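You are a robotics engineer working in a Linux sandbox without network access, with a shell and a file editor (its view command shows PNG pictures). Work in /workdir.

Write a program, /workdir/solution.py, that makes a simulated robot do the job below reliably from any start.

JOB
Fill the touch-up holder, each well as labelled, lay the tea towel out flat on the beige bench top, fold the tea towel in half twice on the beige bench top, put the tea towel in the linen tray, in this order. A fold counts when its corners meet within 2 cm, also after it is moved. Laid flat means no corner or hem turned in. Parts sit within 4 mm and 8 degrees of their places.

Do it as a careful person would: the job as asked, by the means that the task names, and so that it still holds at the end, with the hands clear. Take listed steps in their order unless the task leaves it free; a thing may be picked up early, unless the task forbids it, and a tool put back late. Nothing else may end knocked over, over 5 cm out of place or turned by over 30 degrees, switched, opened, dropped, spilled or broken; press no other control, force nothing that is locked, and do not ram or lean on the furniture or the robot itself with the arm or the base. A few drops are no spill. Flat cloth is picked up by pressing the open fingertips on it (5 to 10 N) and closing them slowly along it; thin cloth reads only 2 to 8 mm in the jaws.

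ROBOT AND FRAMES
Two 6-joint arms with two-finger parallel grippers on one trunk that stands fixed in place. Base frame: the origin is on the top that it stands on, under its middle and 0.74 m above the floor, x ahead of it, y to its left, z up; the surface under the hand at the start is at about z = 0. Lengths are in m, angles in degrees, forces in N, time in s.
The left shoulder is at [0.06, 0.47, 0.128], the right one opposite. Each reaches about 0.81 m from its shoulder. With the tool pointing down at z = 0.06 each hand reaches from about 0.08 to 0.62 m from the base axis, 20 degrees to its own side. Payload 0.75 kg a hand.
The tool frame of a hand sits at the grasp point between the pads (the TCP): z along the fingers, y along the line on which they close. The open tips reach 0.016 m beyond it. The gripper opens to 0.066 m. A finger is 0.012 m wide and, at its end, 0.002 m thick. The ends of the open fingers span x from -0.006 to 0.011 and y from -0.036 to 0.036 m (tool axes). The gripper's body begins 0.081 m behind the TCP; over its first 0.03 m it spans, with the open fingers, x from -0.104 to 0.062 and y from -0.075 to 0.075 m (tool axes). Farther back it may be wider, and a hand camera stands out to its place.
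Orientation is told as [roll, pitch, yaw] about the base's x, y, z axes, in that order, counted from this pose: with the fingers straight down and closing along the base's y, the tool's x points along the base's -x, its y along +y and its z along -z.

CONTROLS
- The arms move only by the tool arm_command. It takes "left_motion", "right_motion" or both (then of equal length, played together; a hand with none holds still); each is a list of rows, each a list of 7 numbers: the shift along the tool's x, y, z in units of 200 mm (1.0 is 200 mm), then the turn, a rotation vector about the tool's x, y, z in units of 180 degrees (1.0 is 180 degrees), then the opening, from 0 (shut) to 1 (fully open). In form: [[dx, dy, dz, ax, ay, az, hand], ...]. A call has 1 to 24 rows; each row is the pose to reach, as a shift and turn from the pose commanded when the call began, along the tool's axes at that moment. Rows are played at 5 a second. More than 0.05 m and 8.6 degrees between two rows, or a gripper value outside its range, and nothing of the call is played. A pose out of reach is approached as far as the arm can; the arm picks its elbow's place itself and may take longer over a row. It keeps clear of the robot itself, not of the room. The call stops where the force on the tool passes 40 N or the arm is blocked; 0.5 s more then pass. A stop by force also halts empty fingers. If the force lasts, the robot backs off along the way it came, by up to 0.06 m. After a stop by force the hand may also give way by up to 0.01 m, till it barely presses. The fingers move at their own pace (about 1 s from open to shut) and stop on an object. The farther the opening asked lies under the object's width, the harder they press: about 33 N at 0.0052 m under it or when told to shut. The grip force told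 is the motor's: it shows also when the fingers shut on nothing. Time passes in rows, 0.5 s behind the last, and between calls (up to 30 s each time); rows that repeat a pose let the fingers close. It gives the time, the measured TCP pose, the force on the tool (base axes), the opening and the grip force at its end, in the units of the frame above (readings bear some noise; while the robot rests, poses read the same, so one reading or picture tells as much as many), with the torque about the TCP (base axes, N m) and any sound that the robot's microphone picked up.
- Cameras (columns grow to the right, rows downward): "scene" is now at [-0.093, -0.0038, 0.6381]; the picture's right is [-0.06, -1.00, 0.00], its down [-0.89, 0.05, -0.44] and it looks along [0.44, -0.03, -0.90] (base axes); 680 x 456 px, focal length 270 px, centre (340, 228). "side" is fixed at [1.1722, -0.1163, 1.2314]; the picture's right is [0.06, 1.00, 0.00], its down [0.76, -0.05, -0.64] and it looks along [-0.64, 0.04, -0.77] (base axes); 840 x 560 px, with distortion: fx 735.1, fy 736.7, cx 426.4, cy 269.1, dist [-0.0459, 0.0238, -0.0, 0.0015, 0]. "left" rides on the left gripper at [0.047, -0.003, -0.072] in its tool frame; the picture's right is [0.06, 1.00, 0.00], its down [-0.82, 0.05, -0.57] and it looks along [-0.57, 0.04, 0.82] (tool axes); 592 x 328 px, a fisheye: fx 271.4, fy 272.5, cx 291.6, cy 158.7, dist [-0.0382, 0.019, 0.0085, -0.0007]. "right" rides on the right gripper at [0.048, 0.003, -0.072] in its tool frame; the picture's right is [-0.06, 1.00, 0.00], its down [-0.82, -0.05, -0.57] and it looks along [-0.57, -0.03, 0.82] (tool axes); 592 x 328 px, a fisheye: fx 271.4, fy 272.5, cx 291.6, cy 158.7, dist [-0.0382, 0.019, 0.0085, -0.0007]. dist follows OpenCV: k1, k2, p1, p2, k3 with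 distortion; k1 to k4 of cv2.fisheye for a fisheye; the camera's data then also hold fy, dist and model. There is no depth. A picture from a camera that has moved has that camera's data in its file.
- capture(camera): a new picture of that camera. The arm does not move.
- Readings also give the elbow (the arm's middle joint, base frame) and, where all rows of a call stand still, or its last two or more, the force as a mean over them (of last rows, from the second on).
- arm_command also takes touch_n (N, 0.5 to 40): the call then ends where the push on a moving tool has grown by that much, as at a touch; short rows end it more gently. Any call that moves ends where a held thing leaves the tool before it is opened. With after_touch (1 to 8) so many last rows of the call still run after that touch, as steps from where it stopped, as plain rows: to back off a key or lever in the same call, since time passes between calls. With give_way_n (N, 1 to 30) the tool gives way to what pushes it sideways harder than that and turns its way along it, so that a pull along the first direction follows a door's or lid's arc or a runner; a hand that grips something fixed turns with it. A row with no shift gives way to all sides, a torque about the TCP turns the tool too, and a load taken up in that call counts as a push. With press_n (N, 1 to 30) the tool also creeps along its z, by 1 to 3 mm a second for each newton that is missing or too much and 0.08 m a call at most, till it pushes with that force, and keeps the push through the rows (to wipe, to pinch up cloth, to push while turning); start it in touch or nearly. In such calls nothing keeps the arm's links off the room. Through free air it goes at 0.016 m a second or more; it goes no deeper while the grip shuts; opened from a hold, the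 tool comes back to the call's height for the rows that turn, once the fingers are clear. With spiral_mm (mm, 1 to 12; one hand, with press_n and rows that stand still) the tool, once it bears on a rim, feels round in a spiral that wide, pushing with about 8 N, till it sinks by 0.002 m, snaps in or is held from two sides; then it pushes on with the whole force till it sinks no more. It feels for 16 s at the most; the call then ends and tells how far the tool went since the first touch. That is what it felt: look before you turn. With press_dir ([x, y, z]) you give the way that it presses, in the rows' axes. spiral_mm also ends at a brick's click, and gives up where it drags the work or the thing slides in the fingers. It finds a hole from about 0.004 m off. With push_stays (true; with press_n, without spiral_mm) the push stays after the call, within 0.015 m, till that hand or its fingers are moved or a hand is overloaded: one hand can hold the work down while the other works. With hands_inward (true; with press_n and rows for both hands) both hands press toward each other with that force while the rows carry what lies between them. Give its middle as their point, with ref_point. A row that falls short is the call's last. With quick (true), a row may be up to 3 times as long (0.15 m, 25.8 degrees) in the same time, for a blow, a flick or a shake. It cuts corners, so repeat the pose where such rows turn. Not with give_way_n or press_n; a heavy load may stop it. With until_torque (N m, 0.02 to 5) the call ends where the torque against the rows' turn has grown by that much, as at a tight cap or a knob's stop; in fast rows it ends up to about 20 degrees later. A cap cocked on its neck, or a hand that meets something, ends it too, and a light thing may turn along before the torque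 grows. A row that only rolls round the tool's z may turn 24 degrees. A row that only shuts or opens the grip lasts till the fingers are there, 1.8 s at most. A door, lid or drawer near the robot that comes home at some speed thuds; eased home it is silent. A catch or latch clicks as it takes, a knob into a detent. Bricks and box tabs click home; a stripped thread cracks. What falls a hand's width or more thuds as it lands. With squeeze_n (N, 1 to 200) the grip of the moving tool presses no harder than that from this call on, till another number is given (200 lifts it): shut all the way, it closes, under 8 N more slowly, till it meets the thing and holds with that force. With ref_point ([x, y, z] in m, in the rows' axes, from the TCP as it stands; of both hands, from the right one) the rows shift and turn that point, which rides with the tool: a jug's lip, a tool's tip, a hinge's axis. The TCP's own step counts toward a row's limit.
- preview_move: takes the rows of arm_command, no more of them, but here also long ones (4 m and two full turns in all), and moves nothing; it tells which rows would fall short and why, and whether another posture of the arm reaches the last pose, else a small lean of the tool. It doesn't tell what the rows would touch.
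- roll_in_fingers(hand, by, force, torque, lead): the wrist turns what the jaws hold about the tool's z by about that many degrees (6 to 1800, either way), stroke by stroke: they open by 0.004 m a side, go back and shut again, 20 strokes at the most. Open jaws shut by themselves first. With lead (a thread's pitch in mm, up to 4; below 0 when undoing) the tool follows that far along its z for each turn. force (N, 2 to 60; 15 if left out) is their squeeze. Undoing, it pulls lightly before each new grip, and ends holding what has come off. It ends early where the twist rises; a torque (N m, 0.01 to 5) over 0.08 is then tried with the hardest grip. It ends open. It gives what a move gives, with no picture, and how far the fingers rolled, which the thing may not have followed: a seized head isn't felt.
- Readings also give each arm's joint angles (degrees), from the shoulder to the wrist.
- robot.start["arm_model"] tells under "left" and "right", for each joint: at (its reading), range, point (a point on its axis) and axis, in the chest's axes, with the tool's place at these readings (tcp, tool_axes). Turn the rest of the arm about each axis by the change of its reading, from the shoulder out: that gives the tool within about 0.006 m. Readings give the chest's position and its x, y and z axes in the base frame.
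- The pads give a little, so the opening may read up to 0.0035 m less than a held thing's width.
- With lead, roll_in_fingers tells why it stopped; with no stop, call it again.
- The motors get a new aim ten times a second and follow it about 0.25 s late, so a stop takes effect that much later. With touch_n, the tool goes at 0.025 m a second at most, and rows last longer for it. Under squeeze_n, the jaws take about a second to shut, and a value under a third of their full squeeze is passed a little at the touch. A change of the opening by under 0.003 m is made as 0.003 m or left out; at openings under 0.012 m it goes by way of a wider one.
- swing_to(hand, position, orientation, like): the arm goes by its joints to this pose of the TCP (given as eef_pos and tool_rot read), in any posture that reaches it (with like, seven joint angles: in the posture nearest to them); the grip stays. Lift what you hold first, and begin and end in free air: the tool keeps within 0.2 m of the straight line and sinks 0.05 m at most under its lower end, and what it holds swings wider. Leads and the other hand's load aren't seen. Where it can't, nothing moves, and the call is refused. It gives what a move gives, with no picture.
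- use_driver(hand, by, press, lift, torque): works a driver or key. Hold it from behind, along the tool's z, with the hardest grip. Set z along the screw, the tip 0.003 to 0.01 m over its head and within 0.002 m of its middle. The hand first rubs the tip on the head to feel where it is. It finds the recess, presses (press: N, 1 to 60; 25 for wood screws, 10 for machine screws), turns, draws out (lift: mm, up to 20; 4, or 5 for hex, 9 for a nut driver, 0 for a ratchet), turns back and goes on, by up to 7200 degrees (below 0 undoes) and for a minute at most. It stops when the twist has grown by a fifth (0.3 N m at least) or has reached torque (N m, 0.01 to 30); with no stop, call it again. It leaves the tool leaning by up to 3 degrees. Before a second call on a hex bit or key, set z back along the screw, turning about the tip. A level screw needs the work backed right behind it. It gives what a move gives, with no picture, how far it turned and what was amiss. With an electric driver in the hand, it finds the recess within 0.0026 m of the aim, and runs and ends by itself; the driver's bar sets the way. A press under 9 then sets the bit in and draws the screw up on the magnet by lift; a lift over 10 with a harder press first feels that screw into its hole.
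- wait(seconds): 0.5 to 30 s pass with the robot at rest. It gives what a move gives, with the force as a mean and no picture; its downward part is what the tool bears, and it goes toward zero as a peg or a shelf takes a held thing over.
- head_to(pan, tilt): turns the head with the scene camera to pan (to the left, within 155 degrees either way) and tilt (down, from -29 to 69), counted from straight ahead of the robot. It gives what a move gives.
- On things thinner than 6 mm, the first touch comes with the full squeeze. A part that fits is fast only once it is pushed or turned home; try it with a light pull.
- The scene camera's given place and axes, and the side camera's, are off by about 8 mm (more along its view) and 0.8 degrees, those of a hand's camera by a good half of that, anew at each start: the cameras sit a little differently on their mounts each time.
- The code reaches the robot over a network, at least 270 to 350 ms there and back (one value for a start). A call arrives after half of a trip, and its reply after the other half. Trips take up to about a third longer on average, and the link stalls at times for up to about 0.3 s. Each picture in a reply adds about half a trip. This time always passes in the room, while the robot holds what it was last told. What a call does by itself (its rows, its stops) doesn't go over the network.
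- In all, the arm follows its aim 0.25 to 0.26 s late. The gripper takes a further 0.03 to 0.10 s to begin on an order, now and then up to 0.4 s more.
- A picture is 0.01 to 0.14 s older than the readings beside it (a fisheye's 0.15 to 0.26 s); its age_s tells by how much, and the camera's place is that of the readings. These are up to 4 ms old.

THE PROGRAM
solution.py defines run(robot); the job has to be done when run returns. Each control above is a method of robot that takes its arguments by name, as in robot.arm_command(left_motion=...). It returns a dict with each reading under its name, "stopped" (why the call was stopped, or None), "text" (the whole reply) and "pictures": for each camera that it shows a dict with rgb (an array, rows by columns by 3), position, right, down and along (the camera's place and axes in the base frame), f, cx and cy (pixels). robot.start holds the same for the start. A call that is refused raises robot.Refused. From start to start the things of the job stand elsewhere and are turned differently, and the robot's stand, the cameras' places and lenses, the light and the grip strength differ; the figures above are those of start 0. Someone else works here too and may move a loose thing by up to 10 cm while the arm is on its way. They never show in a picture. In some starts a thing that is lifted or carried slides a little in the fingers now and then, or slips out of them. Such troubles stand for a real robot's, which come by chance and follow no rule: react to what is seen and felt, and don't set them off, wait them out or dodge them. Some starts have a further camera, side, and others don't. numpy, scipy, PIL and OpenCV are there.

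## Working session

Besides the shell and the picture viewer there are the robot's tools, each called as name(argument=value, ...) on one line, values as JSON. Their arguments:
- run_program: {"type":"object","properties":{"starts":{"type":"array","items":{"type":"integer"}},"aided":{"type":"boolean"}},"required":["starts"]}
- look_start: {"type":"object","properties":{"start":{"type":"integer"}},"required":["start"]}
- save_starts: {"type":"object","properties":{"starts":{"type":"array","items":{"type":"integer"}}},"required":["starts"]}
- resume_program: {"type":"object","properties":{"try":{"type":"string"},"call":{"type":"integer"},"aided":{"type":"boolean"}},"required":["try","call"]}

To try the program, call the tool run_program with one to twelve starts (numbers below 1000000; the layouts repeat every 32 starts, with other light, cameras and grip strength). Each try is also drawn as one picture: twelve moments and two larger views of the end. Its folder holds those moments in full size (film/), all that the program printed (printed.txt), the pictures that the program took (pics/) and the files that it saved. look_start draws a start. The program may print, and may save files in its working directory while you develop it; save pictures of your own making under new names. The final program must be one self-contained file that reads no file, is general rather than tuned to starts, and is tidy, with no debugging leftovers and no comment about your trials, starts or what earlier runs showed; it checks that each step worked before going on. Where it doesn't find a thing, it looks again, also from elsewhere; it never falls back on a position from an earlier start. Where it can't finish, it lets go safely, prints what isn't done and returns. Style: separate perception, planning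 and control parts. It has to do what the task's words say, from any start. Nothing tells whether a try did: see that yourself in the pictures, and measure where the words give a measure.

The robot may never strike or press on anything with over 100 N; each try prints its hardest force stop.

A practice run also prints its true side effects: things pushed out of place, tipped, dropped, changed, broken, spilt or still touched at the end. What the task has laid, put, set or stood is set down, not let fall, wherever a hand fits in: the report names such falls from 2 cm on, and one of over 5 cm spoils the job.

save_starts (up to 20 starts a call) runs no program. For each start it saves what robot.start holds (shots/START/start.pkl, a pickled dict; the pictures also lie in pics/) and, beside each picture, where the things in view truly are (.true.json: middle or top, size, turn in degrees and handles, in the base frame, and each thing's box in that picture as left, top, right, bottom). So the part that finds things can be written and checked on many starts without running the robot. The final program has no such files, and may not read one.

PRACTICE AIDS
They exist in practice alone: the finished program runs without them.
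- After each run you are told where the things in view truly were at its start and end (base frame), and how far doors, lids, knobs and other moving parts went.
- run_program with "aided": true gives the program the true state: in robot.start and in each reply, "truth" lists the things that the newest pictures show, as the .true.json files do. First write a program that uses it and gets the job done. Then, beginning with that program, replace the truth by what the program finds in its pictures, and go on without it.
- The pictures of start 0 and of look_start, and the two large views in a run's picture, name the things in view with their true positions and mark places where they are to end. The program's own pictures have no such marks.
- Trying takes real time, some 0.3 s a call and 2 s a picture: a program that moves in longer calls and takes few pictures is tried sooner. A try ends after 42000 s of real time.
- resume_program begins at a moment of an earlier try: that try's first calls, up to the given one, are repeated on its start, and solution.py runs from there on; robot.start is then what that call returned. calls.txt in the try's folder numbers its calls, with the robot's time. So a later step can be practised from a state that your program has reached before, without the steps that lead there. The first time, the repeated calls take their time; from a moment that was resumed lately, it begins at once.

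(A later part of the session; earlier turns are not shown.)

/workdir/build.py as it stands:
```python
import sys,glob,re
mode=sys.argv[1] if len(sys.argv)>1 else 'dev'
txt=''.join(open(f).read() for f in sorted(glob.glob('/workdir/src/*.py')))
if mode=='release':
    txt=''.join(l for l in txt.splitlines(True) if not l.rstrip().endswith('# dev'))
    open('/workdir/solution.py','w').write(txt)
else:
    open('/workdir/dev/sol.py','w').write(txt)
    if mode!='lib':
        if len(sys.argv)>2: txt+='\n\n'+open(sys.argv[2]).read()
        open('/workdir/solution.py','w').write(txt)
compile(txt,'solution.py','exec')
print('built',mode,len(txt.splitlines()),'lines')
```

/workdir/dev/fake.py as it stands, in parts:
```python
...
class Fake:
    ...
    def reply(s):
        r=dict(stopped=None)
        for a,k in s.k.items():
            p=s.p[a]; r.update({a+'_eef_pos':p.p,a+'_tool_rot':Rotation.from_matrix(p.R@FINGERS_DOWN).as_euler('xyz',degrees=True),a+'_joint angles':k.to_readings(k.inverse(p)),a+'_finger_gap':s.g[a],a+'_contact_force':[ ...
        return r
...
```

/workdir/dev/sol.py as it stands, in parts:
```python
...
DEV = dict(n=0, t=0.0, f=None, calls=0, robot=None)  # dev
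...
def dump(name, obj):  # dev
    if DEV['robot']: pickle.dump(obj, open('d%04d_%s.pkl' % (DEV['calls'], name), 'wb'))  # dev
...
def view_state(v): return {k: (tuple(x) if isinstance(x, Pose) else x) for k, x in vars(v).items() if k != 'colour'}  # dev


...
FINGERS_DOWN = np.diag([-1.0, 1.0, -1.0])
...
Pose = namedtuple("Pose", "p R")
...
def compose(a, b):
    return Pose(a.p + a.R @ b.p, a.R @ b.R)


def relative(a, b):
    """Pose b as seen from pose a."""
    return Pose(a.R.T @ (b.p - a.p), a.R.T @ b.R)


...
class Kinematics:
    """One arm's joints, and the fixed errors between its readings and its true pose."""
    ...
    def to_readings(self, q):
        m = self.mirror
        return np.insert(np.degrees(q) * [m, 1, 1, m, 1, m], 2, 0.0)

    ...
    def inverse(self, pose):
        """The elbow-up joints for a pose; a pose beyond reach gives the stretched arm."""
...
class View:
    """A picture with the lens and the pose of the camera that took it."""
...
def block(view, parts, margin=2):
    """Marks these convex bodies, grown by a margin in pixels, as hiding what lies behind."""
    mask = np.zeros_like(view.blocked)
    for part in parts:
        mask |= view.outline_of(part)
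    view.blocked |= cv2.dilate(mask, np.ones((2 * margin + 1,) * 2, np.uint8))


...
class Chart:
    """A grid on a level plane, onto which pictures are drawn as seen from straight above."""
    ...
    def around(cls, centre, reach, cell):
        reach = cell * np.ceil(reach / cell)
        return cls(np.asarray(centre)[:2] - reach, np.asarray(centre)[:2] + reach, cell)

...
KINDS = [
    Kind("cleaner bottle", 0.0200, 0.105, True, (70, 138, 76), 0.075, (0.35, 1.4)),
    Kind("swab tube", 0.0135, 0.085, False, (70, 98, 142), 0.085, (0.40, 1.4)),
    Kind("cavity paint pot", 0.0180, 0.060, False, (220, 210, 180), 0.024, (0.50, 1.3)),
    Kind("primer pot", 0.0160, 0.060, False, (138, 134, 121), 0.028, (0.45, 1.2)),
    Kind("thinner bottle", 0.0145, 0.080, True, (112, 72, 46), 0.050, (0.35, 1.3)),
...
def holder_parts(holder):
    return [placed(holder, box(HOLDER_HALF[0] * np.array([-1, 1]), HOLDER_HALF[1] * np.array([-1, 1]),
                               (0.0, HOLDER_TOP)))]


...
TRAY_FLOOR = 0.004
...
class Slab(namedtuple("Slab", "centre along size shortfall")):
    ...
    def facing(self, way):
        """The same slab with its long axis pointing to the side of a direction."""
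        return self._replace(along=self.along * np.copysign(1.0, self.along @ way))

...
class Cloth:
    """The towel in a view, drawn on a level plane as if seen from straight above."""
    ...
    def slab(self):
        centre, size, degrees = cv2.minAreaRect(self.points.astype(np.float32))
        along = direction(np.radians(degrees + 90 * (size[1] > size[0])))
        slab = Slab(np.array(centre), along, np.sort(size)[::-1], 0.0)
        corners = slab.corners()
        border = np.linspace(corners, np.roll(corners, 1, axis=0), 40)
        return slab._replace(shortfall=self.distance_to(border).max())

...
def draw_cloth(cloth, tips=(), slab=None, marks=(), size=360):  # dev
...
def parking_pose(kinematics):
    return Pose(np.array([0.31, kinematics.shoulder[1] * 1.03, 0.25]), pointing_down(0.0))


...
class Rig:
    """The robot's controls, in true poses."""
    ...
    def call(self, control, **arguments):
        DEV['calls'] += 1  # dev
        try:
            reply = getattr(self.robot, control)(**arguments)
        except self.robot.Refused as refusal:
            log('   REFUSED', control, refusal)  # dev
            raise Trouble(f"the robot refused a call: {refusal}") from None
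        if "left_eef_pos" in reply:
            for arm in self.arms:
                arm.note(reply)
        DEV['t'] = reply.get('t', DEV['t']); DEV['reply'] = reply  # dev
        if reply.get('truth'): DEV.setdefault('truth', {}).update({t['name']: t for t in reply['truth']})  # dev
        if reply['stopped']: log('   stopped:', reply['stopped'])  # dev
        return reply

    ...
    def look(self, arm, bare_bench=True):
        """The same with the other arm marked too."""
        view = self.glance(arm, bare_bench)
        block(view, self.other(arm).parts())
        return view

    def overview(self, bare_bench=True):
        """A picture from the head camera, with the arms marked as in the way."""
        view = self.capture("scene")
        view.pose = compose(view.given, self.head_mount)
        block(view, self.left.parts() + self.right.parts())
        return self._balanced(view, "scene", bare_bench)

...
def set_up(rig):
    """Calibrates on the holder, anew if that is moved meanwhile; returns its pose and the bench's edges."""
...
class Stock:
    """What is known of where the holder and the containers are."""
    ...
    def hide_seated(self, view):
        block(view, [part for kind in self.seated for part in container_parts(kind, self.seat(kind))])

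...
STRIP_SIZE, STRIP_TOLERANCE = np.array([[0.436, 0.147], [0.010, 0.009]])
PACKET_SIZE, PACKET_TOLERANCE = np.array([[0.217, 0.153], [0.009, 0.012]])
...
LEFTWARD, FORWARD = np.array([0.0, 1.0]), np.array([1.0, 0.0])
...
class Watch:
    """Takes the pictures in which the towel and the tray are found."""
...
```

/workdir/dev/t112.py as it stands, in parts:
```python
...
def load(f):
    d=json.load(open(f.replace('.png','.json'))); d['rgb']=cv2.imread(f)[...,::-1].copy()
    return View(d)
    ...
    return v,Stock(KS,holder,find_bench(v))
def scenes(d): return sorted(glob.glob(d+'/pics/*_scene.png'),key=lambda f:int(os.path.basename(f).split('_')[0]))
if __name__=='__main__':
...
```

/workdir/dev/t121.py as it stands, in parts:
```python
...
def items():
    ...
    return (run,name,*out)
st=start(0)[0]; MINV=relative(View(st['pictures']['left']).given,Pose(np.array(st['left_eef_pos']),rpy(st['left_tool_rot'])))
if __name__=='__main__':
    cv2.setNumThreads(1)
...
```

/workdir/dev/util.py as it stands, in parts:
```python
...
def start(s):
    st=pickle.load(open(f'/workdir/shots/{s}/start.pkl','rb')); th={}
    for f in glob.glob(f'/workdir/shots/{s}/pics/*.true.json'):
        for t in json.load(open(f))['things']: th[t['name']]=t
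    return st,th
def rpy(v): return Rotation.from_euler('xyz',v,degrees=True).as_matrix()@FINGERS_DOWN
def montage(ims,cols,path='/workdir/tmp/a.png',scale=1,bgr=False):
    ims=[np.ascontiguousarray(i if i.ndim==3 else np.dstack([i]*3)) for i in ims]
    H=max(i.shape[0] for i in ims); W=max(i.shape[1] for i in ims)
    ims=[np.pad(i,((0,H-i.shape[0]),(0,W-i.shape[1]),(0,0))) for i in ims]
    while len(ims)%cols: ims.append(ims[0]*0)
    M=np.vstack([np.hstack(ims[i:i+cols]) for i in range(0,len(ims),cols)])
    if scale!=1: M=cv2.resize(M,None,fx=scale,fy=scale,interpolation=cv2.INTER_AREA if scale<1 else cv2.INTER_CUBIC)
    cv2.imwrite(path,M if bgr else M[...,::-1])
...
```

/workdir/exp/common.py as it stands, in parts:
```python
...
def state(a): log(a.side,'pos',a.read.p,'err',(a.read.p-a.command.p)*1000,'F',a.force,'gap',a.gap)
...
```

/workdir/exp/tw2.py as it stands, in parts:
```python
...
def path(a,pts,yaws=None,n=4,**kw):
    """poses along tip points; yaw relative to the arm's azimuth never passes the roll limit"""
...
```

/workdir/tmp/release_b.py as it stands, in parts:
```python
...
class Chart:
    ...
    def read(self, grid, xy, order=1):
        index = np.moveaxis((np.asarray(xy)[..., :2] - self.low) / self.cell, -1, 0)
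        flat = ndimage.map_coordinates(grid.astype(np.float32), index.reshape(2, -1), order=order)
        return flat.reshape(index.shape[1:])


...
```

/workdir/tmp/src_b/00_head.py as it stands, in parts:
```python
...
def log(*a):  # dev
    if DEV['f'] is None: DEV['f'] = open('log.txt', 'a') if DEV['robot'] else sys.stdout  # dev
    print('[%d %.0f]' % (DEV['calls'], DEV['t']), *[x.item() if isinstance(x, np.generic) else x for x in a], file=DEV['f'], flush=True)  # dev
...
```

```bash
cd /workdir && grep -n "_SIZE\b.* = \|TOLERANCE.* = \|SPREAD_IN_TRAY = " solution.py; grep -H "measures" runs/10[26]_*/printed.txt; for d in runs/10[26]_*; do echo -n "$(basename $d | cut -c10-):$(grep -c 'not pinched' $d/printed.txt) "; done; echo; grep -h -A1 "packet" runs/0[89]*/log.txt runs/10*/log.txt | grep -v "^--" | cut -c1-200 | tail -60
```

```text
923:TOWEL_SIZE = np.array([0.435, 0.295])
2680:STRIP_SIZE, STRIP_TOLERANCE = np.array([[0.436, 0.147], [0.010, 0.009]])
2681:PACKET_SIZE, PACKET_TOLERANCE = np.array([[0.217, 0.153], [0.009, 0.012]])
2682:SPREAD_IN_TRAY = np.array([0.013, 0.005])
runs/102_start102/printed.txt:The layers do not lie on each other: the piece measures 0.231 by 0.153 m.
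runs/102_start104/printed.txt:The layers do not lie on each other: the piece measures 0.222 by 0.168 m.
runs/102_start105/printed.txt:The layers do not lie on each other: the piece measures 0.446 by 0.145 m.
runs/106_start119/printed.txt:The layers do not lie on each other: the piece measures 0.231 by 0.151 m.
runs/106_start120/printed.txt:The layers do not lie on each other: the piece measures 0.229 by 0.155 m.
100:0 101:0 102:2 103:1 104:0 105:0 106:0 107:0 108:0 109:0 110:0 111:0 112:0 113:0 114:0 115:0 116:1 117:4 118:1 119:5 120:0 121:0 122:0 123:0 
[632 1151] packet TRUE [[556, 59, 8], [556, 59, 7], [554, 57, 2], [549, 63, 2]] 01 1 32 8 03 10 12 6 02 7 13 9 open 0.26 top 0.02
[632 1151]   size [221. 158.] shortfall 8 turn 1.4 [ 0.4495 -0.0171]
[661 1212] packet TRUE [[501, -394, 11], [504, -397, 11], [499, -394, 6], [494, -391, 5]] 01 4 32 6 03 10 12 8 02 5 13 13 open 0.27 top 0.025
[661 1212]   size [229. 157.] shortfall 10 turn 0.3 [ 0.3903 -0.4671]
[696 1276] packet TRUE [[554, 64, 1], [559, 61, 5], [558, 41, 1], [566, 37, 1]] 01 7 32 9 03 30 12 20 02 23 13 25 open 0.28 top 0.019
[696 1276]   size [226. 168.] shortfall 14 turn -4.8 [ 0.4601 -0.0201]
[725 1336] packet TRUE [[489, -378, 7], [490, -379, 9], [484, -379, 5], [499, -393, 5]] 01 2 32 21 03 18 12 7 02 5 13 17 open 0.27 top 0.024
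[725 1336]   size [239. 167.] shortfall 12 turn 6.4 [ 0.3961 -0.469 ]
[577 1023] packet TRUE [[511, 56, 4], [511, 57, 13], [509, 53, 1], [509, 55, 3]] 01 9 32 3 03 2 12 13 02 5 13 10 open 0.26 top 0.013
[577 1023]   size [222. 155.] shortfall 10 turn -0.0 [ 0.397  -0.0189]
[606 1082] packet TRUE [[460, -336, 7], [458, -336, 16], [455, -334, 5], [457, -334, 7]] 01 9 32 3 03 4 12 12 02 6 13 9 open 0.26 top 0.018
[606 1082]   size [232. 159.] shortfall 8 turn -1.9 [ 0.3396 -0.4032]
[530 942] packet TRUE [[562, 68, 3], [557, 67, 6], [554, 68, 1], [557, 70, 3]] 01 6 32 4 03 5 12 6 02 8 13 4 open 0.26 top 0.026
[530 942]   size [221. 163.] shortfall 12 turn 3.6 [ 0.4574 -0.0124]
[560 1005] packet TRUE [[503, -391, 8], [496, -394, 10], [494, -392, 5], [497, -392, 7]] 01 8 32 4 03 6 12 6 02 10 13 4 open 0.27 top 0.031
[560 1005]   size [234. 168.] shortfall 11 turn 0.0 [ 0.3893 -0.4655]
[672 1185] packet TRUE [[506, 30, 12], [509, 29, 3], [506, 25, 3], [501, 31, 1]] 01 10 32 8 03 12 12 5 02 10 13 8 open 0.26 top 0.015
[672 1185]   size [221. 153.] shortfall 5 turn -0.0 [ 0.4045 -0.0415]
[703 1246] packet TRUE [[456, -443, 15], [460, -444, 6], [456, -447, 6], [451, -445, 5]] 01 10 32 5 03 11 12 5 02 10 13 9 open 0.27 top 0.02
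[703 1246]   size [234. 157.] shortfall 9 turn -0.5 [ 0.3536 -0.5142]
[732 1292] packet TRUE [[565, 47, 5], [568, 45, 4], [563, 42, 2], [559, 43, 1]] 01 4 32 4 03 8 12 6 02 6 13 10 open 0.26 top 0.016
[732 1292]   size [223. 153.] shortfall 9 turn -2.7 [ 0.4532 -0.023 ]
[761 1352] packet TRUE [[498, -394, 10], [501, -394, 8], [496, -397, 6], [492, -395, 5]] 01 4 32 5 03 8 12 6 02 5 13 10 open 0.27 top 0.019
[761 1352]   size [227. 153.] shortfall 7 turn 1.2 [ 0.3902 -0.4688]
[567 1035] packet TRUE [[513, 61, 5], [512, 59, 7], [506, 56, 1], [509, 59, 3]] 01 3 32 5 03 5 12 9 02 9 13 5 open 0.26 top 0.017
[567 1035]   size [222. 154.] shortfall 8 turn -0.0 [ 0.4047 -0.0176]
[597 1096] packet TRUE [[462, -392, 9], [459, -395, 11], [451, -392, 5], [457, -394, 7]] 01 5 32 7 03 6 12 10 02 12 13 5 open 0.26 top 0.022
[597 1096]   size [234. 159.] shortfall 8 turn 0.6 [ 0.3494 -0.4656]
[560 1040] packet TRUE [[564, 50, 5], [560, 51, 7], [545, 71, 1], [565, 53, 4]] 01 5 32 27 03 3 12 26 02 29 13 6 open 0.27 top 0.029
[560 1040]   size [229. 157.] shortfall 18 turn 4.7 [ 0.4553 -0.0125]
[645 1153] packet TRUE [[551, 68, 3], [553, 66, 2], [549, 71, 2], [528, 79, 4]] 01 3 32 23 03 26 12 6 02 4 13 28 open 0.26 top 0.02
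[645 1153]   size [222. 158.] shortfall 12 turn 5.5 [ 0.4507 -0.0105]
[674 1212] packet TRUE [[498, -400, 9], [503, -404, 8], [498, -399, 7], [493, -400, 5]] 01 6 32 5 03 6 12 7 02 2 13 11 open 0.26 top 0.021
[674 1212]   size [234. 159.] shortfall 9 turn -1.8 [ 0.3918 -0.47  ]
[80 1043] packet TRUE [[536, 56, 6], [575, 6, 1], [539, 58, 5], [525, 58, 1]] 01 64 32 15 03 12 12 63 02 4 13 72 open 0.28 top 0.024
[80 1043]   size [240. 165.] shortfall 19 turn 3.6 [ 0.4519 -0.0262]
[138 1158] packet TRUE [[538, 55, 6], [554, 39, 5], [556, 35, 4], [547, 37, 1]] 01 23 32 10 03 21 12 5 02 27 13 8 open 0.27 top 0.026
[138 1158]   size [227. 165.] shortfall 16 turn 7.3 [ 0.4481 -0.0327]
[880 1537] packet TRUE [[504, 33, 10], [508, 30, 5], [503, 28, 3], [503, 25, 1]] 01 7 32 4 03 12 12 6 02 9 13 8 open 0.26 top 0.016
[880 1537]   size [223. 156.] shortfall 9 turn -0.0 [ 0.4075 -0.039 ]
[913 1599] packet TRUE [[449, -442, 15], [453, -443, 9], [448, -444, 7], [447, -446, 5]] 01 7 32 3 03 11 12 5 02 8 13 8 open 0.27 top 0.019
[913 1599]   size [234. 162.] shortfall 8 turn 1.5 [ 0.3567 -0.5167]
[604 1058] packet TRUE [[561, 44, 12], [564, 43, 4], [558, 44, 3], [557, 44, 1]] 01 9 32 2 03 12 12 6 02 9 13 8 open 0.25 top 0.015
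[604 1058]   size [219. 154.] shortfall 6 turn -1.3 [ 0.4509 -0.0222]
[636 1122] packet TRUE [[499, -394, 17], [506, -398, 7], [501, -396, 7], [498, -396, 5]] 01 13 32 4 03 12 12 5 02 10 13 8 open 0.27 top 0.021
[636 1122]   size [234. 162.] shortfall 9 turn 0.6 [ 0.4016 -0.4681]
[598 1103] packet TRUE [[551, 59, 3], [553, 56, 2], [546, 51, 2], [543, 56, 1]] 01 4 32 6 03 9 12 9 02 9 13 10 open 0.27 top 0.017
[598 1103]   size [223. 153.] shortfall 7 turn 0.4 [ 0.4516 -0.0216]
[630 1167] packet TRUE [[503, -391, 8], [505, -394, 7], [499, -396, 6], [497, -393, 5]] 01 4 32 4 03 7 12 6 02 7 13 8 open 0.27 top 0.02
[630 1167]   size [235. 164.] shortfall 7 turn -0.0 [ 0.4005 -0.47  ]
[783 1450] packet TRUE [[554, 33, 3], [558, 29, 1], [557, 18, 2], [549, 23, 1]] 01 6 32 9 03 11 12 11 02 15 13 11 open 0.27 top 0.019
[783 1450]   size [224. 160.] shortfall 14 turn 2.0 [ 0.4472 -0.0424]
[816 1514] packet TRUE [[501, -441, 12], [505, -447, 7], [500, -445, 6], [496, -449, 5]] 01 9 32 6 03 12 12 5 02 7 13 9 open 0.27 top 0.021
[816 1514]   size [237. 164.] shortfall 10 turn 0.9 [ 0.3942 -0.5085]
[760 1361] packet TRUE [[550, 73, 2], [523, 89, 8], [528, 78, 1], [550, 66, 1]] 01 32 32 25 03 7 12 14 02 23 13 36 open 0.28 top 0.03
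[760 1361]   size [234. 161.] shortfall 14 turn 10.0 [ 0.4528 -0.0036]
[732 1293] packet TRUE [[505, 35, 16], [512, 34, 4], [506, 40, 6], [499, 46, 1]] 01 14 32 10 03 20 12 9 02 11 13 18 open 0.25 top 0.037
[732 1293]   size [219. 154.] shortfall 26 turn -5.2 [ 0.4003 -0.024 ]
[765 1357] packet TRUE [[455, -400, 20], [465, -401, 9], [459, -393, 10], [449, -391, 5]] 01 15 32 11 03 18 12 10 02 13 13 19 open 0.26 top 0.038
[765 1357]   size [239. 167.] shortfall 13 turn -0.9 [ 0.3527 -0.4637]
```

```bash
cd /workdir && cat > dev/t131.py <<'EOF'
import re,glob,numpy as np,ast,itertools
rows=[]
for f in sorted(glob.glob('/workdir/runs/*/log.txt')):
    L=open(f).read().splitlines()
    for i,l in enumerate(L[:-1]):
        m=re.search(r'packet TRUE (\[\[.*?\]\])',l); n=re.search(r'size \[ *(\d+)\. +(\d+)\.\] shortfall (\d+) turn ([-\d.]+)',L[i+1])
        if m and n:
            c=np.array(ast.literal_eval(m[1]),float); d=max(np.linalg.norm(a-b) for a,b in itertools.combinations(c,2))
            rows.append((f.split('/')[-2],c[0,1]<-250,d,int(n[1]),int(n[2]),int(n[3]),float(n[4])))
for tray in (False,True):
    print('tray',tray)
    mid=np.array([217,153])+tray*np.array([13,5]); tol=np.array([9,12])+4*tray
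    R=[r for r in rows if r[1]==tray and int(r[0][:3])>=60]
    ok=[r for r in R if (abs(np.array(r[3:5])-mid)<tol).all()]
    print(' rejected', [(round(r[2]),r[3],r[4]) for r in R if r not in ok])
    print(' accepted (shortfall,dist):',sorted((r[5],round(r[2])) for r in ok))
EOF
python3 dev/t131.py; ls runs/102_start103/pics | sed 's/.png//' | grep -v json | sort -n | tail -8 | tr '\n' ' '
```

```text
tray False
 rejected [(17, 227, 161), (17, 230, 161), (51, 233, 156), (39, 229, 158), (36, 228, 153), (57, 241, 176), (27, 228, 163), (23, 227, 155), (23, 228, 158), (21, 228, 159), (22, 228, 159), (19, 226, 156), (19, 227, 156), (19, 228, 156), (30, 226, 168), (29, 229, 157), (72, 240, 165), (27, 227, 165), (36, 234, 161)]
 accepted (shortfall,dist): [(5, 12), (6, 10), (6, 12), (7, 10), (8, 9), (8, 10), (9, 10), (9, 12), (10, 13), (10, 19), (10, 19), (11, 19), (11, 22), (12, 8), (12, 22), (12, 28), (14, 15), (26, 20)]
tray True
 rejected []
 accepted (shortfall,dist): [(7, 8), (7, 10), (8, 11), (8, 11), (8, 12), (8, 12), (8, 12), (9, 11), (9, 11), (9, 13), (10, 10), (10, 12), (10, 12), (10, 13), (11, 10), (12, 20), (12, 21), (13, 14), (13, 19)]
952_right 957_right 996_scene 998_right 1000_right 1009_scene 1026_scene 1028_right 
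```

```bash
cd /workdir && cat runs/102_start103/pics/998_right.json; echo; cat src/50_setup.py; grep -n "class View" -A32 src/*.py | cut -d- -f3- | head -50
```

```text
{"position": [0.4495, -0.1419, 0.27], "right": [-0.9973, -0.006, -0.0725], "down": [-0.0515, 0.7635, 0.6437], "along": [0.0515, 0.6457, -0.7619], "f": 271.4, "cx": 291.6, "cy": 158.7, "fy": 272.5, "dist": [-0.0382, 0.019, 0.0085, -0.0007], "model": "fisheye", "age_s": 0.178}


# ======================================================================================
# The job: getting the cameras and the arms to agree
# ======================================================================================

HEAD_TILT_DEGREES = 62.0


def park(rig, *arms):
    """Raises the hands and takes them to the sides, out of the head camera's way."""
    def route(arm):
        start = raised(arm.aim, max(arm.aim.p[2], SAFE_HEIGHT + 0.01))
        return [start] + arc(arm.kinematics, start, parking_pose(arm.kinematics))

    rig.travel({arm: route(arm) for arm in arms})
    for arm in arms:
        rig.regain_command(arm)


def measure_mount(rig, arm):
    view = rig.capture(arm.side)
    arm.mount = find_camera_mount(view, relative(arm.read, view.given), arm.gap)
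    return arm.mount is not None


def calibrate(rig, holder):
    """Learns the errors of both arms from pictures of the holder; returns the holder's pose."""
    sightings = []
    for arm in rig.arms:
        poses = calibration_poses(arm.kinematics, at(holder.p, HOLDER_TOP), 7)
        for y in (0.2, 0.3, 0.1):
            rig.move(arm, Pose(np.array([0.28, -y * arm.kinematics.mirror, SAFE_HEIGHT]), pointing_down(0.0)),
                     gap=FULL_GAP)
            if measure_mount(rig, arm):
                break
        else:
            raise Trouble(f"the {arm.side} camera does not show the fingertips")
        mount = arm.mount
        for pose in poses:
            rig.move(arm, pose, rest=1)
            view = rig.look(arm)
            yaws = heading(holder.R[:, 0]) + np.radians(np.arange(-9, 10, 3))
            rough, _ = search_holder(view, holder.p, 0.08, yaws, 0.003)
            log('sighting', arm.side, arm.pose.p, (rough.p - holder.p) * 1000, _)  # dev
            camera = camera_against_holder(view, rough, [0.01] * 3 + [0.05] * 3, (7, 5, 3, 2, 1.5))
            show_edges('cal', view)  # dev
            if camera is not None:
                sightings.append(Sighting(arm.kinematics, arm.read, arm.joints, mount, camera))
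                holder, solved = solve_calibration(sightings, holder)
                for each in rig.arms:
                    if each.kinematics in solved:
                        each.kinematics.joint_errors, each.mount = solved[each.kinematics]
        log(arm.side, 'joint errors', np.degrees(arm.kinematics.joint_errors), 'mount', arm.mount.p, 'holder', holder.p, np.degrees(heading(holder.R[:, 0])))  # dev
        park(rig, arm)
    return holder


def line_up_head(rig, view, seen, holder):
    """Corrects the head camera's pose so that it sees the holder where the hands found it."""
    camera = camera_against_holder(view, seen, [0.004, 0.004, 0.012] + [0.012] * 3, (2, 1.5, 1))
    if camera is not None:
        view.pose = compose(holder, camera)
        rig.head_mount = relative(view.given, view.pose)


def find_holder(rig):
    """A picture of the head camera that shows the holder, and the holder's pose in it."""
    for pan in (0.0, 12.0, -8.0):
        rig.call("head_to", pan=pan, tilt=HEAD_TILT_DEGREES)
        view = rig.overview()
        holder = holder_in_overview(view)
        if holder is not None:
            return view, holder
    raise Trouble("the holder was not found")


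def set_up(rig):
    """Calibrates on the holder, anew if that is moved meanwhile; returns its pose and the bench's edges."""
    for arm in rig.arms:
        rig.regain_command(arm)
    park(rig, *rig.arms)
    _, before = find_holder(rig)
    for _ in range(3):
        holder = calibrate(rig, before)
        view, after = find_holder(rig)
        if length(after.p - before.p) < 0.004 and length(turn_between(after.R, before.R)) < 0.03:
            line_up_head(rig, view, after, holder)
            return holder, find_bench(view)
        before = after
    raise Trouble("the holder does not stay in its place")
src/10_geometry.py:199:class View:
    """A picture with the lens and the pose of the camera that took it."""

    def __init__(self, picture):
        self.rgb = np.asarray(picture["rgb"])
        u, _, v = np.linalg.svd(np.array([picture["right"], picture["down"], picture["along"]], float).T)
        self.given = self.pose = Pose(np.array(picture["position"], float), u @ v)
        self.focal = np.array([picture["f"], picture.get("fy", picture["f"])], float)
        self.centre = np.array([picture["cx"], picture["cy"]], float)
        self.fisheye = np.array(picture["dist"], float) if picture.get("model") == "fisheye" else None
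        self.blocked = np.zeros(self.rgb.shape[:2], np.uint8)
        if self.fisheye is not None:
            rows, cols = np.indices(self.blocked.shape)
            self.blocked[np.hypot(cols - self.centre[0], rows - self.centre[1]) > 0.48 * self.rgb.shape[1]] = 1

    def _bend(self, angle):
        return 1 + np.polyval(np.append(self.fisheye[::-1], 0.0), angle ** 2)

    def pixels(self, local):
        if self.fisheye is None:
            return local[..., :2] / np.maximum(local[..., 2:], 1e-3) * self.focal + self.centre
        radius = np.maximum(length(local[..., :2]), 1e-9)
        angle = np.minimum(np.arctan2(radius, local[..., 2]), 1.5)
        return local[..., :2] * (angle * self._bend(angle) / radius)[..., None] * self.focal + self.centre

    def project(self, points):
        return self.pixels((np.asarray(points, float) - self.pose.p) @ self.pose.R)

    def local_rays(self, uv):
        m = (np.asarray(uv, float) - self.centre) / self.focal
        if self.fisheye is None:
            return unit(at(m, 1.0))
        angle = bent = np.maximum(length(m), 1e-9)
```

save_starts(starts=[100,101,102,103,104,105,106,107,108,109,110,111])

```text
shots/100: start.pkl, pics/000_scene.true.json, pics/000_right.true.json, pics/000_left.true.json, pics/000_side.true.json
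shots/101: start.pkl, pics/000_scene.true.json, pics/000_right.true.json, pics/000_left.true.json, pics/000_side.true.json
shots/102: start.pkl, pics/000_scene.true.json, pics/000_right.true.json, pics/000_left.true.json, pics/000_side.true.json
shots/103: start.pkl, pics/000_scene.true.json, pics/000_right.true.json, pics/000_left.true.json, pics/000_side.true.json
shots/104: start.pkl, pics/000_scene.true.json, pics/000_right.true.json, pics/000_left.true.json, pics/000_side.true.json
shots/105: start.pkl, pics/000_scene.true.json, pics/000_right.true.json, pics/000_left.true.json, pics/000_side.true.json
shots/106: start.pkl, pics/000_scene.true.json, pics/000_right.true.json, pics/000_left.true.json, pics/000_side.true.json
shots/107: start.pkl, pics/000_scene.true.json, pics/000_right.true.json, pics/000_left.true.json, pics/000_side.true.json
shots/108: start.pkl, pics/000_scene.true.json, pics/000_right.true.json, pics/000_left.true.json, pics/000_side.true.json
shots/109: start.pkl, pics/000_scene.true.json, pics/000_right.true.json, pics/000_left.true.json, pics/000_side.true.json
shots/110: start.pkl, pics/000_scene.true.json, pics/000_right.true.json, pics/000_left.true.json, pics/000_side.true.json
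shots/111: start.pkl, pics/000_scene.true.json, pics/000_right.true.json, pics/000_left.true.json, pics/000_side.true.json
```

save_starts(starts=[112,113,114,115,116,117,118,119,120,121,122,123])

```text
shots/112: start.pkl, pics/000_scene.true.json, pics/000_right.true.json, pics/000_left.true.json, pics/000_side.true.json
shots/113: start.pkl, pics/000_scene.true.json, pics/000_right.true.json, pics/000_left.true.json, pics/000_side.true.json
shots/114: start.pkl, pics/000_scene.true.json, pics/000_right.true.json, pics/000_left.true.json, pics/000_side.true.json
shots/115: start.pkl, pics/000_scene.true.json, pics/000_right.true.json, pics/000_left.true.json, pics/000_side.true.json
shots/116: start.pkl, pics/000_scene.true.json, pics/000_right.true.json, pics/000_left.true.json, pics/000_side.true.json
shots/117: start.pkl, pics/000_scene.true.json, pics/000_right.true.json, pics/000_left.true.json, pics/000_side.true.json
shots/118: start.pkl, pics/000_scene.true.json, pics/000_right.true.json, pics/000_left.true.json, pics/000_side.true.json
shots/119: start.pkl, pics/000_scene.true.json, pics/000_right.true.json, pics/000_left.true.json, pics/000_side.true.json
shots/120: start.pkl, pics/000_scene.true.json, pics/000_right.true.json, pics/000_left.true.json, pics/000_side.true.json
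shots/121: start.pkl, pics/000_scene.true.json, pics/000_right.true.json, pics/000_left.true.json, pics/000_side.true.json
shots/122: start.pkl, pics/000_scene.true.json, pics/000_right.true.json, pics/000_left.true.json, pics/000_side.true.json
shots/123: start.pkl, pics/000_scene.true.json, pics/000_right.true.json, pics/000_left.true.json, pics/000_side.true.json
```

```bash
cd /workdir && cat dev/util.py | head -30; sed -n 1,50p src/52_towel.py; sed -n 20,62p src/23_see_towel.py; ls runs/102_start103; tail -3 runs/102_start103/printed.txt | cut -c1-300
```

```text
import sys; sys.path.insert(0,'/workdir/dev')
from sol import *
import json,glob
NAMES=['cleaner bottle', 'swab tube', 'cavity paint pot', 'primer pot', 'thinner bottle', 'polish jar', 'grease pot', 'brush tube', 'sanding paste pot']
def start(s):
    st=pickle.load(open(f'/workdir/shots/{s}/start.pkl','rb')); th={}
    for f in glob.glob(f'/workdir/shots/{s}/pics/*.true.json'):
        for t in json.load(open(f))['things']: th[t['name']]=t
    return st,th
def rpy(v): return Rotation.from_euler('xyz',v,degrees=True).as_matrix()@FINGERS_DOWN
def montage(ims,cols,path='/workdir/tmp/a.png',scale=1,bgr=False):
    ims=[np.ascontiguousarray(i if i.ndim==3 else np.dstack([i]*3)) for i in ims]
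    H=max(i.shape[0] for i in ims); W=max(i.shape[1] for i in ims)
    ims=[np.pad(i,((0,H-i.shape[0]),(0,W-i.shape[1]),(0,0))) for i in ims]
    while len(ims)%cols: ims.append(ims[0]*0)
    M=np.vstack([np.hstack(ims[i:i+cols]) for i in range(0,len(ims),cols)])
    if scale!=1: M=cv2.resize(M,None,fx=scale,fy=scale,interpolation=cv2.INTER_AREA if scale<1 else cv2.INTER_CUBIC)
    cv2.imwrite(path,M if bgr else M[...,::-1])
def mkview(d):
    v=View.__new__(View)
    for k,x in d.items(): setattr(v,k,Pose(*x) if isinstance(x,tuple) else x)
    b=bench_colour_in(v); balance(v,BENCH_COLOUR if b is None else b); return v
KN={k.name:k for k in KINDS}
def picfile(run,call):
    """file of the picture taken by a call (as numbered in calls.txt)"""
    import glob,os
    caps=[int(l.split()[0]) for l in open(f'/workdir/runs/{run}/calls.txt') if l.split()[-1]=='capture']
    fs=sorted((f for f in glob.glob(f'/workdir/runs/{run}/pics/*.png') if not os.path.basename(f).startswith('000')),key=lambda f:int(os.path.basename(f).split('_')[0]))
    return fs[caps.index(call)] if len(fs)==len(caps) else fs[caps.index(call)-len(caps)]


# ======================================================================================
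# The job: keeping the towel and the tray in sight
# ======================================================================================

STRIP_SIZE, STRIP_TOLERANCE = np.array([[0.436, 0.147], [0.010, 0.009]])
PACKET_SIZE, PACKET_TOLERANCE = np.array([[0.217, 0.153], [0.009, 0.012]])
SPREAD_IN_TRAY = np.array([0.013, 0.005])
TIP_DISTANCE = 0.2
LEFTWARD, FORWARD = np.array([0.0, 1.0]), np.array([1.0, 0.0])
def corners(): return np.array(DEV.get('truth', {}).get('tea towel', {}).get('own_corners', np.zeros((4, 3))))  # dev
def tell(name):  # dev
    if 'truth' not in DEV or 'tea towel' not in DEV['truth']: return log(name)  # dev
    c = corners(); D = length(c[:, None] - c) * 1000; t = DEV['truth']['tea towel']  # dev
    log(name, 'TRUE', (c * 1000).round().astype(int).tolist(), '01 %.0f 32 %.0f 03 %.0f 12 %.0f 02 %.0f 13 %.0f' % (D[0, 1], D[3, 2], D[0, 3], D[1, 2], D[0, 2], D[1, 3]), 'open', t['lies_open'], 'top', t['top_z'])  # dev
def off(p): c = corners(); i = length(c[:, :2] - p[:2]).argmin(); return 'corner %d off %s z %.0f' % (i, ((p[:2] - c[i, :2]) * 1000).round(), c[i, 2] * 1000)  # dev
def side_shot(rig, name):  # dev
    if 'truth' not in DEV or DEV.get('noside'): return  # dev
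    try: show(name + '_side', rig.capture('side').rgb[60:500, 130:680])  # dev
    except Trouble: DEV['noside'] = True; rig.capture('scene')  # dev
    tell(name)  # dev


class Watch:
    """Takes the pictures in which the towel and the tray are found."""

    BENCH = Chart((0.0, -0.72), (0.66, 0.52), 0.002)

    def __init__(self, rig, stock, hands):
        self.rig, self.stock, self.hands = rig, stock, hands
        self.tray_error = np.zeros(3)

    def without_holder(self, view):
        block(view, holder_parts(self.stock.holder), margin=4)
        self.stock.hide_seated(view)
        return view

    def survey(self):
        """The towel from the head camera, after noting where the holder and the tray now are."""
        for pan in (0.0, -12.0, 12.0):
            if pan:
                self.rig.call("head_to", pan=pan, tilt=HEAD_TILT_DEGREES)
            view = self.rig.overview(bare_bench=False)
            self.stock.survey(view)
            self.note_tray(view)
            cloth = Cloth(self.without_holder(view), self.BENCH)
            dump('survey', dict(view=view_state(view), colour=view.colour.astype(np.float16), truth=corners()))  # dev
            if self.hands.room and cloth.area > 0.01:
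                return cloth

    def place(self, along, across):
        """The point at these shares, from -1 to 1, of the half length and the half width."""
        return self.centre + (along * self.size[0] * self.along + across * self.size[1] * left_of(self.along)) / 2

    def corners(self):
        return np.array([self.place(*shares) for shares in CORNER_SHARES])

    def facing(self, way):
        """The same slab with its long axis pointing to the side of a direction."""
        return self._replace(along=self.along * np.copysign(1.0, self.along @ way))

    def pose(self):
        return flat_pose(self.centre, heading(self.along))


class Cloth:
    """The towel in a view, drawn on a level plane as if seen from straight above."""

    def __init__(self, view, chart, z=0.003):
        self.chart = chart
        colours, self.seen = chart.draw(view, view.colour, z)
        self.colours = colours * self.seen[..., None]
        blue, _ = blue_tint(self.colours)
        near_blue = ndimage.distance_transform_edt(blue < 0.04) * chart.cell < 0.008
        labels, _ = ndimage.label(ndimage.binary_opening((blue > -0.07) & near_blue & self.seen))
        blue_areas = np.bincount(labels[(blue > 0.04) & (labels > 0)], minlength=labels.max() + 1) * chart.cell ** 2
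        self.mask = ndimage.binary_fill_holes(blue_areas[labels] > max(0.0006, 0.15 * blue_areas.max()))
        self.points = chart.places[self.mask]
        self.area = len(self.points) * chart.cell ** 2
        DEV['cloth'] = self  # dev

    def tip_near(self, place, outward, reach=0.05):
        """The point of cloth that sticks out most near a place, or None if there is no cloth."""
        radius = 0.035
        points = self.points[length(self.points - place) < reach + radius]
        if (length(points - place) < reach).sum() < 20:
            return None
        for _ in range(4):
            near = points[length(points - place) < reach]
            ahead = near @ outward
            tip = near[ahead > ahead.max() - 0.001].mean(axis=0)
            behind = points[length(points - tip) < radius]
calls.txt
film
film.png
pics
printed.txt
solution.py
The first fold is even; folding again.
The second fold is even; taking the towel to the tray.
Done: the holder is filled, and the towel lies folded twice in the tray.
```

```bash
cd /workdir && python3 build.py lib && cd dev && cat > t132.py <<'EOF'
from util import *
import sol, os
from multiprocessing import Pool
sol.log=lambda *a:None
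class Replay:
    class Refused(Exception): pass
    def __init__(s,run):
        s.run=run; s.start,_=start(int(run.split('start')[1]))
        s.files=sorted((f for f in glob.glob(f'/workdir/runs/{run}/pics/*.png') if not os.path.basename(f).startswith('000')),key=lambda f:int(os.path.basename(f).split('_')[0]))
        s.i=0; s.state={k:v for k,v in s.start.items() if k.startswith(('left_','right_'))}
        s.mount={a:relative(Pose(np.array(s.start[a+'_eef_pos']),rpy(s.start[a+'_tool_rot'])),View(s.start['pictures'][a]).given) for a in ('left','right')}
        s.k={a:Kinematics(a) for a in s.mount}
    def put(s,a,p):
        s.state.update({a+'_eef_pos':p.p,a+'_tool_rot':Rotation.from_matrix(p.R@FINGERS_DOWN).as_euler('xyz',degrees=True),a+'_joint angles':s.k[a].to_readings(s.k[a].inverse(p)),a+'_finger_gap':0.066})
    def capture(s,camera):
        f=s.files[s.i]; s.i+=1; assert f.endswith(camera+'.png'),(f,camera)
        pic=json.load(open(f[:-3]+'json')); pic['rgb']=cv2.imread(f)[...,::-1].copy()
        for a in s.k: s.put(a,parking_pose(s.k[a]))
        if camera in s.k: s.put(camera,compose(View(pic).given,relative(s.mount[camera],Pose(np.zeros(3),np.eye(3)))))
        return dict(s.state,stopped=None,pictures={camera:pic})
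    def other(s,**kw): return dict(s.state,stopped=None)
    arm_command=swing_to=head_to=other
def one(run):
    r=Replay(run); rig=Rig(r); DEV['robot']=None
    holder,bench=set_up(rig)
    out=dict(arms=[(a.kinematics.joint_errors, tuple(a.mount)) for a in rig.arms], head_mount=tuple(rig.head_mount), holder=tuple(holder), bench=bench)
    pickle.dump(out,open(f'/workdir/tmp/cal_{run}.pkl','wb'))
    res=[]
    for i,f in enumerate(r.files[:-1]):
        if f.endswith('scene.png') and i>60 and not r.files[i+1].endswith('scene.png'):
            r.i=i; v=rig.overview(bare_bench=False); st=Stock([a.kinematics for a in rig.arms],holder,bench); st.seated=set(KINDS)
            block(v,holder_parts(holder),margin=4); st.hide_seated(v)
            c=Cloth(v,Watch.BENCH)
            if c.area<0.01: continue
            sl=c.slab(); cam=r.files[i+1].split('_')[-1][:-4]
            for name,size,side in (('packet',PACKET_SIZE,'right'),('strip',STRIP_SIZE,'left')):
                if (abs(sl.size-size)<0.035).all() and cam==side:
                    tray=sl.centre[1]<-0.3; z=tray*TRAY_FLOOR+0.008 if name=='packet' else 0.005
                    v=rig.look(getattr(rig,side),bare_bench=False); block(v,holder_parts(holder),margin=4); st.hide_seated(v)
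                    c=Cloth(v,Chart.around(sl.centre,sl.size[0]/2+0.05,0.001),z); s2=c.slab().facing(FORWARD)
                    res.append(dict(run=run,pic=os.path.basename(r.files[i+1]),name=name+'T'*int(tray),slab=tuple(s2),im=draw_cloth(c,slab=s2),view=view_state(v),colour=v.colour.astype(np.float16),z=z))
    return run,holder.p,res
if __name__=='__main__':
    cv2.setNumThreads(1); allr=[]
    for run,hp,res in Pool(2).imap(one,sorted(os.path.basename(d) for d in glob.glob('/workdir/runs/10[26]_*'))):
        print(run,hp.round(3),[(r['name'],(r['slab'][2]*1000).round().astype(int).tolist(),round(r['slab'][3]*1000)) for r in res],flush=True); allr+=res
    pickle.dump(allr,open('/workdir/tmp/packets.pkl','wb'))
EOF
time timeout 570 python3 t132.py
```

```text
built lib 3369 lines
102_start100 [0.42  0.319 0.   ] [('strip', [445, 145], 15), ('packet', [223, 155], 8), ('packetT', [236, 164], 9)]
102_start101 [0.475 0.268 0.   ] [('strip', [442, 146], 13), ('packet', [221, 155], 7), ('packetT', [228, 158], 7)]
102_start102 [0.429 0.22  0.   ] [('strip', [439, 145], 10), ('packet', [231, 153], 14), ('packet', [154, 59], 30), ('strip', [443, 142], 9), ('strip', [439, 145], 7), ('strip', [442, 145], 9), ('packet', [223, 152], 5), ('packetT', [231, 160], 10)]
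102_start103 [0.475 0.269 0.   ] [('strip', [437, 143], 7), ('packet', [221, 157], 9), ('strip', [442, 143], 10), ('strip', [431, 146], 9), ('packet', [225, 152], 8), ('packetT', [239, 163], 8)]
102_start104 [0.425 0.22  0.   ] [('packet', [291, 193], 33), ('strip', [441, 145], 14), ('packet', [224, 162], 10), ('packet', [222, 168], 13), ('strip', [440, 144], 13), ('packet', [223, 158], 10), ('packetT', [229, 160], 9)]
102_start105 [0.482 0.27  0.   ] [('strip', [445, 145], 11), ('strip', [360, 143], 11), ('strip', [446, 147], 10), ('packet', [222, 159], 11), ('packetT', [234, 164], 9)]
102_start106 [0.472 0.275 0.   ] [('strip', [443, 145], 16), ('packet', [222, 155], 6), ('packetT', [236, 160], 9)]
102_start107 [0.477 0.273 0.   ] [('strip', [438, 144], 11), ('packet', [221, 157], 10), ('packetT', [237, 163], 12)]
102_start108 [0.477 0.268 0.   ] [('packet', [250, 201], 33), ('strip', [442, 145], 14), ('packet', [222, 158], 9), ('packetT', [233, 161], 11)]
102_start109 [0.476 0.271 0.   ] [('strip', [438, 143], 14), ('packet', [223, 156], 7), ('packetT', [236, 160], 9)]
102_start110 [0.464 0.326 0.   ] [('strip', [440, 146], 10), ('packet', [223, 156], 8), ('packetT', [237, 165], 12)]
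102_start111 [0.476 0.272 0.   ] [('strip', [442, 143], 12), ('packet', [221, 153], 6), ('packetT', [236, 162], 8)]
106_start112 [0.48  0.271 0.   ] [('strip', [436, 143], 8), ('packet', [223, 155], 8), ('packetT', [235, 164], 9)]
106_start113 [0.469 0.271 0.   ] [('strip', [444, 146], 14), ('packet', [221, 155], 7), ('packetT', [236, 164], 9)]
106_start114 [0.429 0.217 0.   ] [('strip', [436, 145], 12), ('packet', [221, 156], 10), ('packetT', [226, 159], 9)]
106_start115 [0.43  0.221 0.   ] [('strip', [440, 151], 14), ('packet', [221, 153], 6), ('packetT', [236, 165], 10)]
106_start116 [0.478 0.221 0.   ] [('strip', [446, 142], 15), ('packet', [222, 159], 8), ('packetT', [232, 170], 11)]
106_start117 [0.469 0.271 0.   ] [('strip', [435, 143], 13), ('packet', [220, 154], 6), ('packetT', [230, 163], 8)]
106_start118 [0.483 0.266 0.   ] [('packet', [301, 173], 34), ('strip', [441, 145], 9), ('strip', [441, 148], 8), ('packet', [221, 159], 8), ('packetT', [233, 162], 10)]
106_start119 [0.481 0.272 0.   ] [('strip', [437, 144], 11), ('strip', [429, 147], 11), ('strip', [426, 147], 9), ('packet', [230, 151], 13), ('packet', [227, 151], 11), ('strip', [440, 143], 16), ('strip', [441, 143], 12), ('strip', [434, 144], 7), ('strip', [239, 114], 17), ('strip', [440, 143], 12), ('packet', [223, 159], 10), ('packetT', [237, 161], 10)]
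106_start120 [0.472 0.273 0.   ] [('strip', [442, 142], 10), ('packet', [229, 155], 20), ('packet', [225, 154], 21), ('strip', [434, 144], 9), ('packet', [221, 156], 9), ('packetT', [231, 165], 11)]
106_start121 [0.472 0.225 0.   ] [('packet', [288, 179], 58), ('strip', [439, 142], 16), ('packet', [222, 159], 9), ('packetT', [229, 160], 8)]
106_start122 [0.471 0.272 0.   ] [('strip', [442, 144], 16), ('packet', [222, 160], 8), ('packetT', [234, 168], 11)]
106_start123 [0.482 0.271 0.   ] [('strip', [442, 143], 17), ('packet', [222, 151], 7), ('packetT', [235, 162], 9)]
real	1m34.407s
user	2m51.129s
sys	0m3.828s
```

```bash
cd /workdir/dev && cat > t133.py <<'EOF'
from util import *
R=pickle.load(open('/workdir/tmp/packets.pkl','rb'))
P=[r for r in R if r['name']=='packet' and 0.21<r['slab'][2][0]<0.235]
P.sort(key=lambda r:r['slab'][2][0])
print([(r['run'][-3:],round(r['slab'][2][0]*1000,1),round(r['slab'][2][1]*1000,1),round(r['slab'][3]*1000,1)) for r in P])
ims=[]
for r in P:
    im=r['im'].copy(); cv2.putText(im,'%s %.1f %.0f s%.0f'%(r['run'][-3:],*(r['slab'][2]*1000),r['slab'][3]*1000),(4,18),0,0.6,(255,255,0),2); ims.append(im)
montage(ims,6,scale=0.9)
EOF
python3 t133.py; sed -i "s/sorted((r\[5\],round(r\[2\])) for r in ok)/sorted((r[3],r[4],r[5],round(r[2]),r[0][:3]) for r in ok)/" t131.py; python3 t131.py | grep accepted
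```

```text
[('117', 220.0, 154.0, 6.4), ('114', 220.7, 155.7, 10.1), ('103', 220.9, 157.5, 9.4), ('113', 221.0, 155.0, 6.7), ('118', 221.0, 159.0, 7.9), ('120', 221.0, 156.0, 9.5), ('111', 221.0, 153.0, 6.5), ('101', 221.1, 154.6, 7.3), ('107', 221.3, 156.9, 9.8), ('115', 221.5, 153.3, 5.7), ('121', 221.5, 158.5, 9.1), ('104', 221.6, 168.5, 13.4), ('122', 221.7, 159.8, 8.4), ('123', 221.7, 151.0, 6.5), ('105', 221.8, 159.3, 10.9), ('106', 221.8, 154.6, 6.2), ('116', 222.1, 159.4, 8.5), ('108', 222.3, 157.9, 9.1), ('112', 222.5, 155.0, 8.2), ('119', 222.8, 158.5, 9.7), ('104', 223.0, 158.0, 9.8), ('109', 223.1, 155.7, 6.6), ('102', 223.1, 151.7, 5.4), ('110', 223.3, 155.8, 8.2), ('100', 223.4, 155.0, 7.8), ('104', 224.3, 162.0, 9.7), ('103', 224.5, 152.0, 8.0), ('120', 224.9, 153.6, 20.7), ('119', 226.8, 151.3, 11.2), ('120', 229.2, 154.6, 19.7), ('119', 230.3, 151.1, 12.5), ('102', 230.6, 152.7, 14.2)]
 accepted (shortfall,dist): [(218, 159, 11, 22, '073'), (219, 154, 6, 12, '101'), (219, 154, 26, 20, '101'), (219, 161, 12, 22, '073'), (221, 153, 5, 12, '088'), (221, 158, 8, 10, '084'), (221, 163, 12, 8, '088'), (222, 153, 6, 10, '081'), (222, 154, 8, 9, '089'), (222, 155, 10, 13, '088'), (222, 156, 11, 19, '082'), (222, 158, 12, 28, '089'), (223, 153, 7, 10, '101'), (223, 153, 9, 10, '088'), (223, 156, 9, 12, '101'), (223, 156, 10, 19, '082'), (224, 160, 14, 15, '101'), (225, 156, 10, 19, '082')]
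 accepted (shortfall,dist): [(227, 153, 7, 10, '088'), (229, 157, 10, 13, '084'), (229, 162, 10, 12, '082'), (231, 154, 8, 12, '082'), (232, 159, 8, 12, '088'), (234, 157, 9, 11, '088'), (234, 159, 8, 12, '089'), (234, 159, 9, 11, '089'), (234, 162, 8, 11, '101'), (234, 162, 9, 13, '101'), (234, 165, 10, 10, '082'), (234, 168, 11, 10, '088'), (235, 160, 8, 11, '082'), (235, 164, 7, 8, '101'), (236, 173, 12, 20, '073'), (237, 164, 10, 12, '101'), (238, 163, 13, 14, '082'), (239, 167, 12, 21, '088'), (239, 167, 13, 19, '101')]
```

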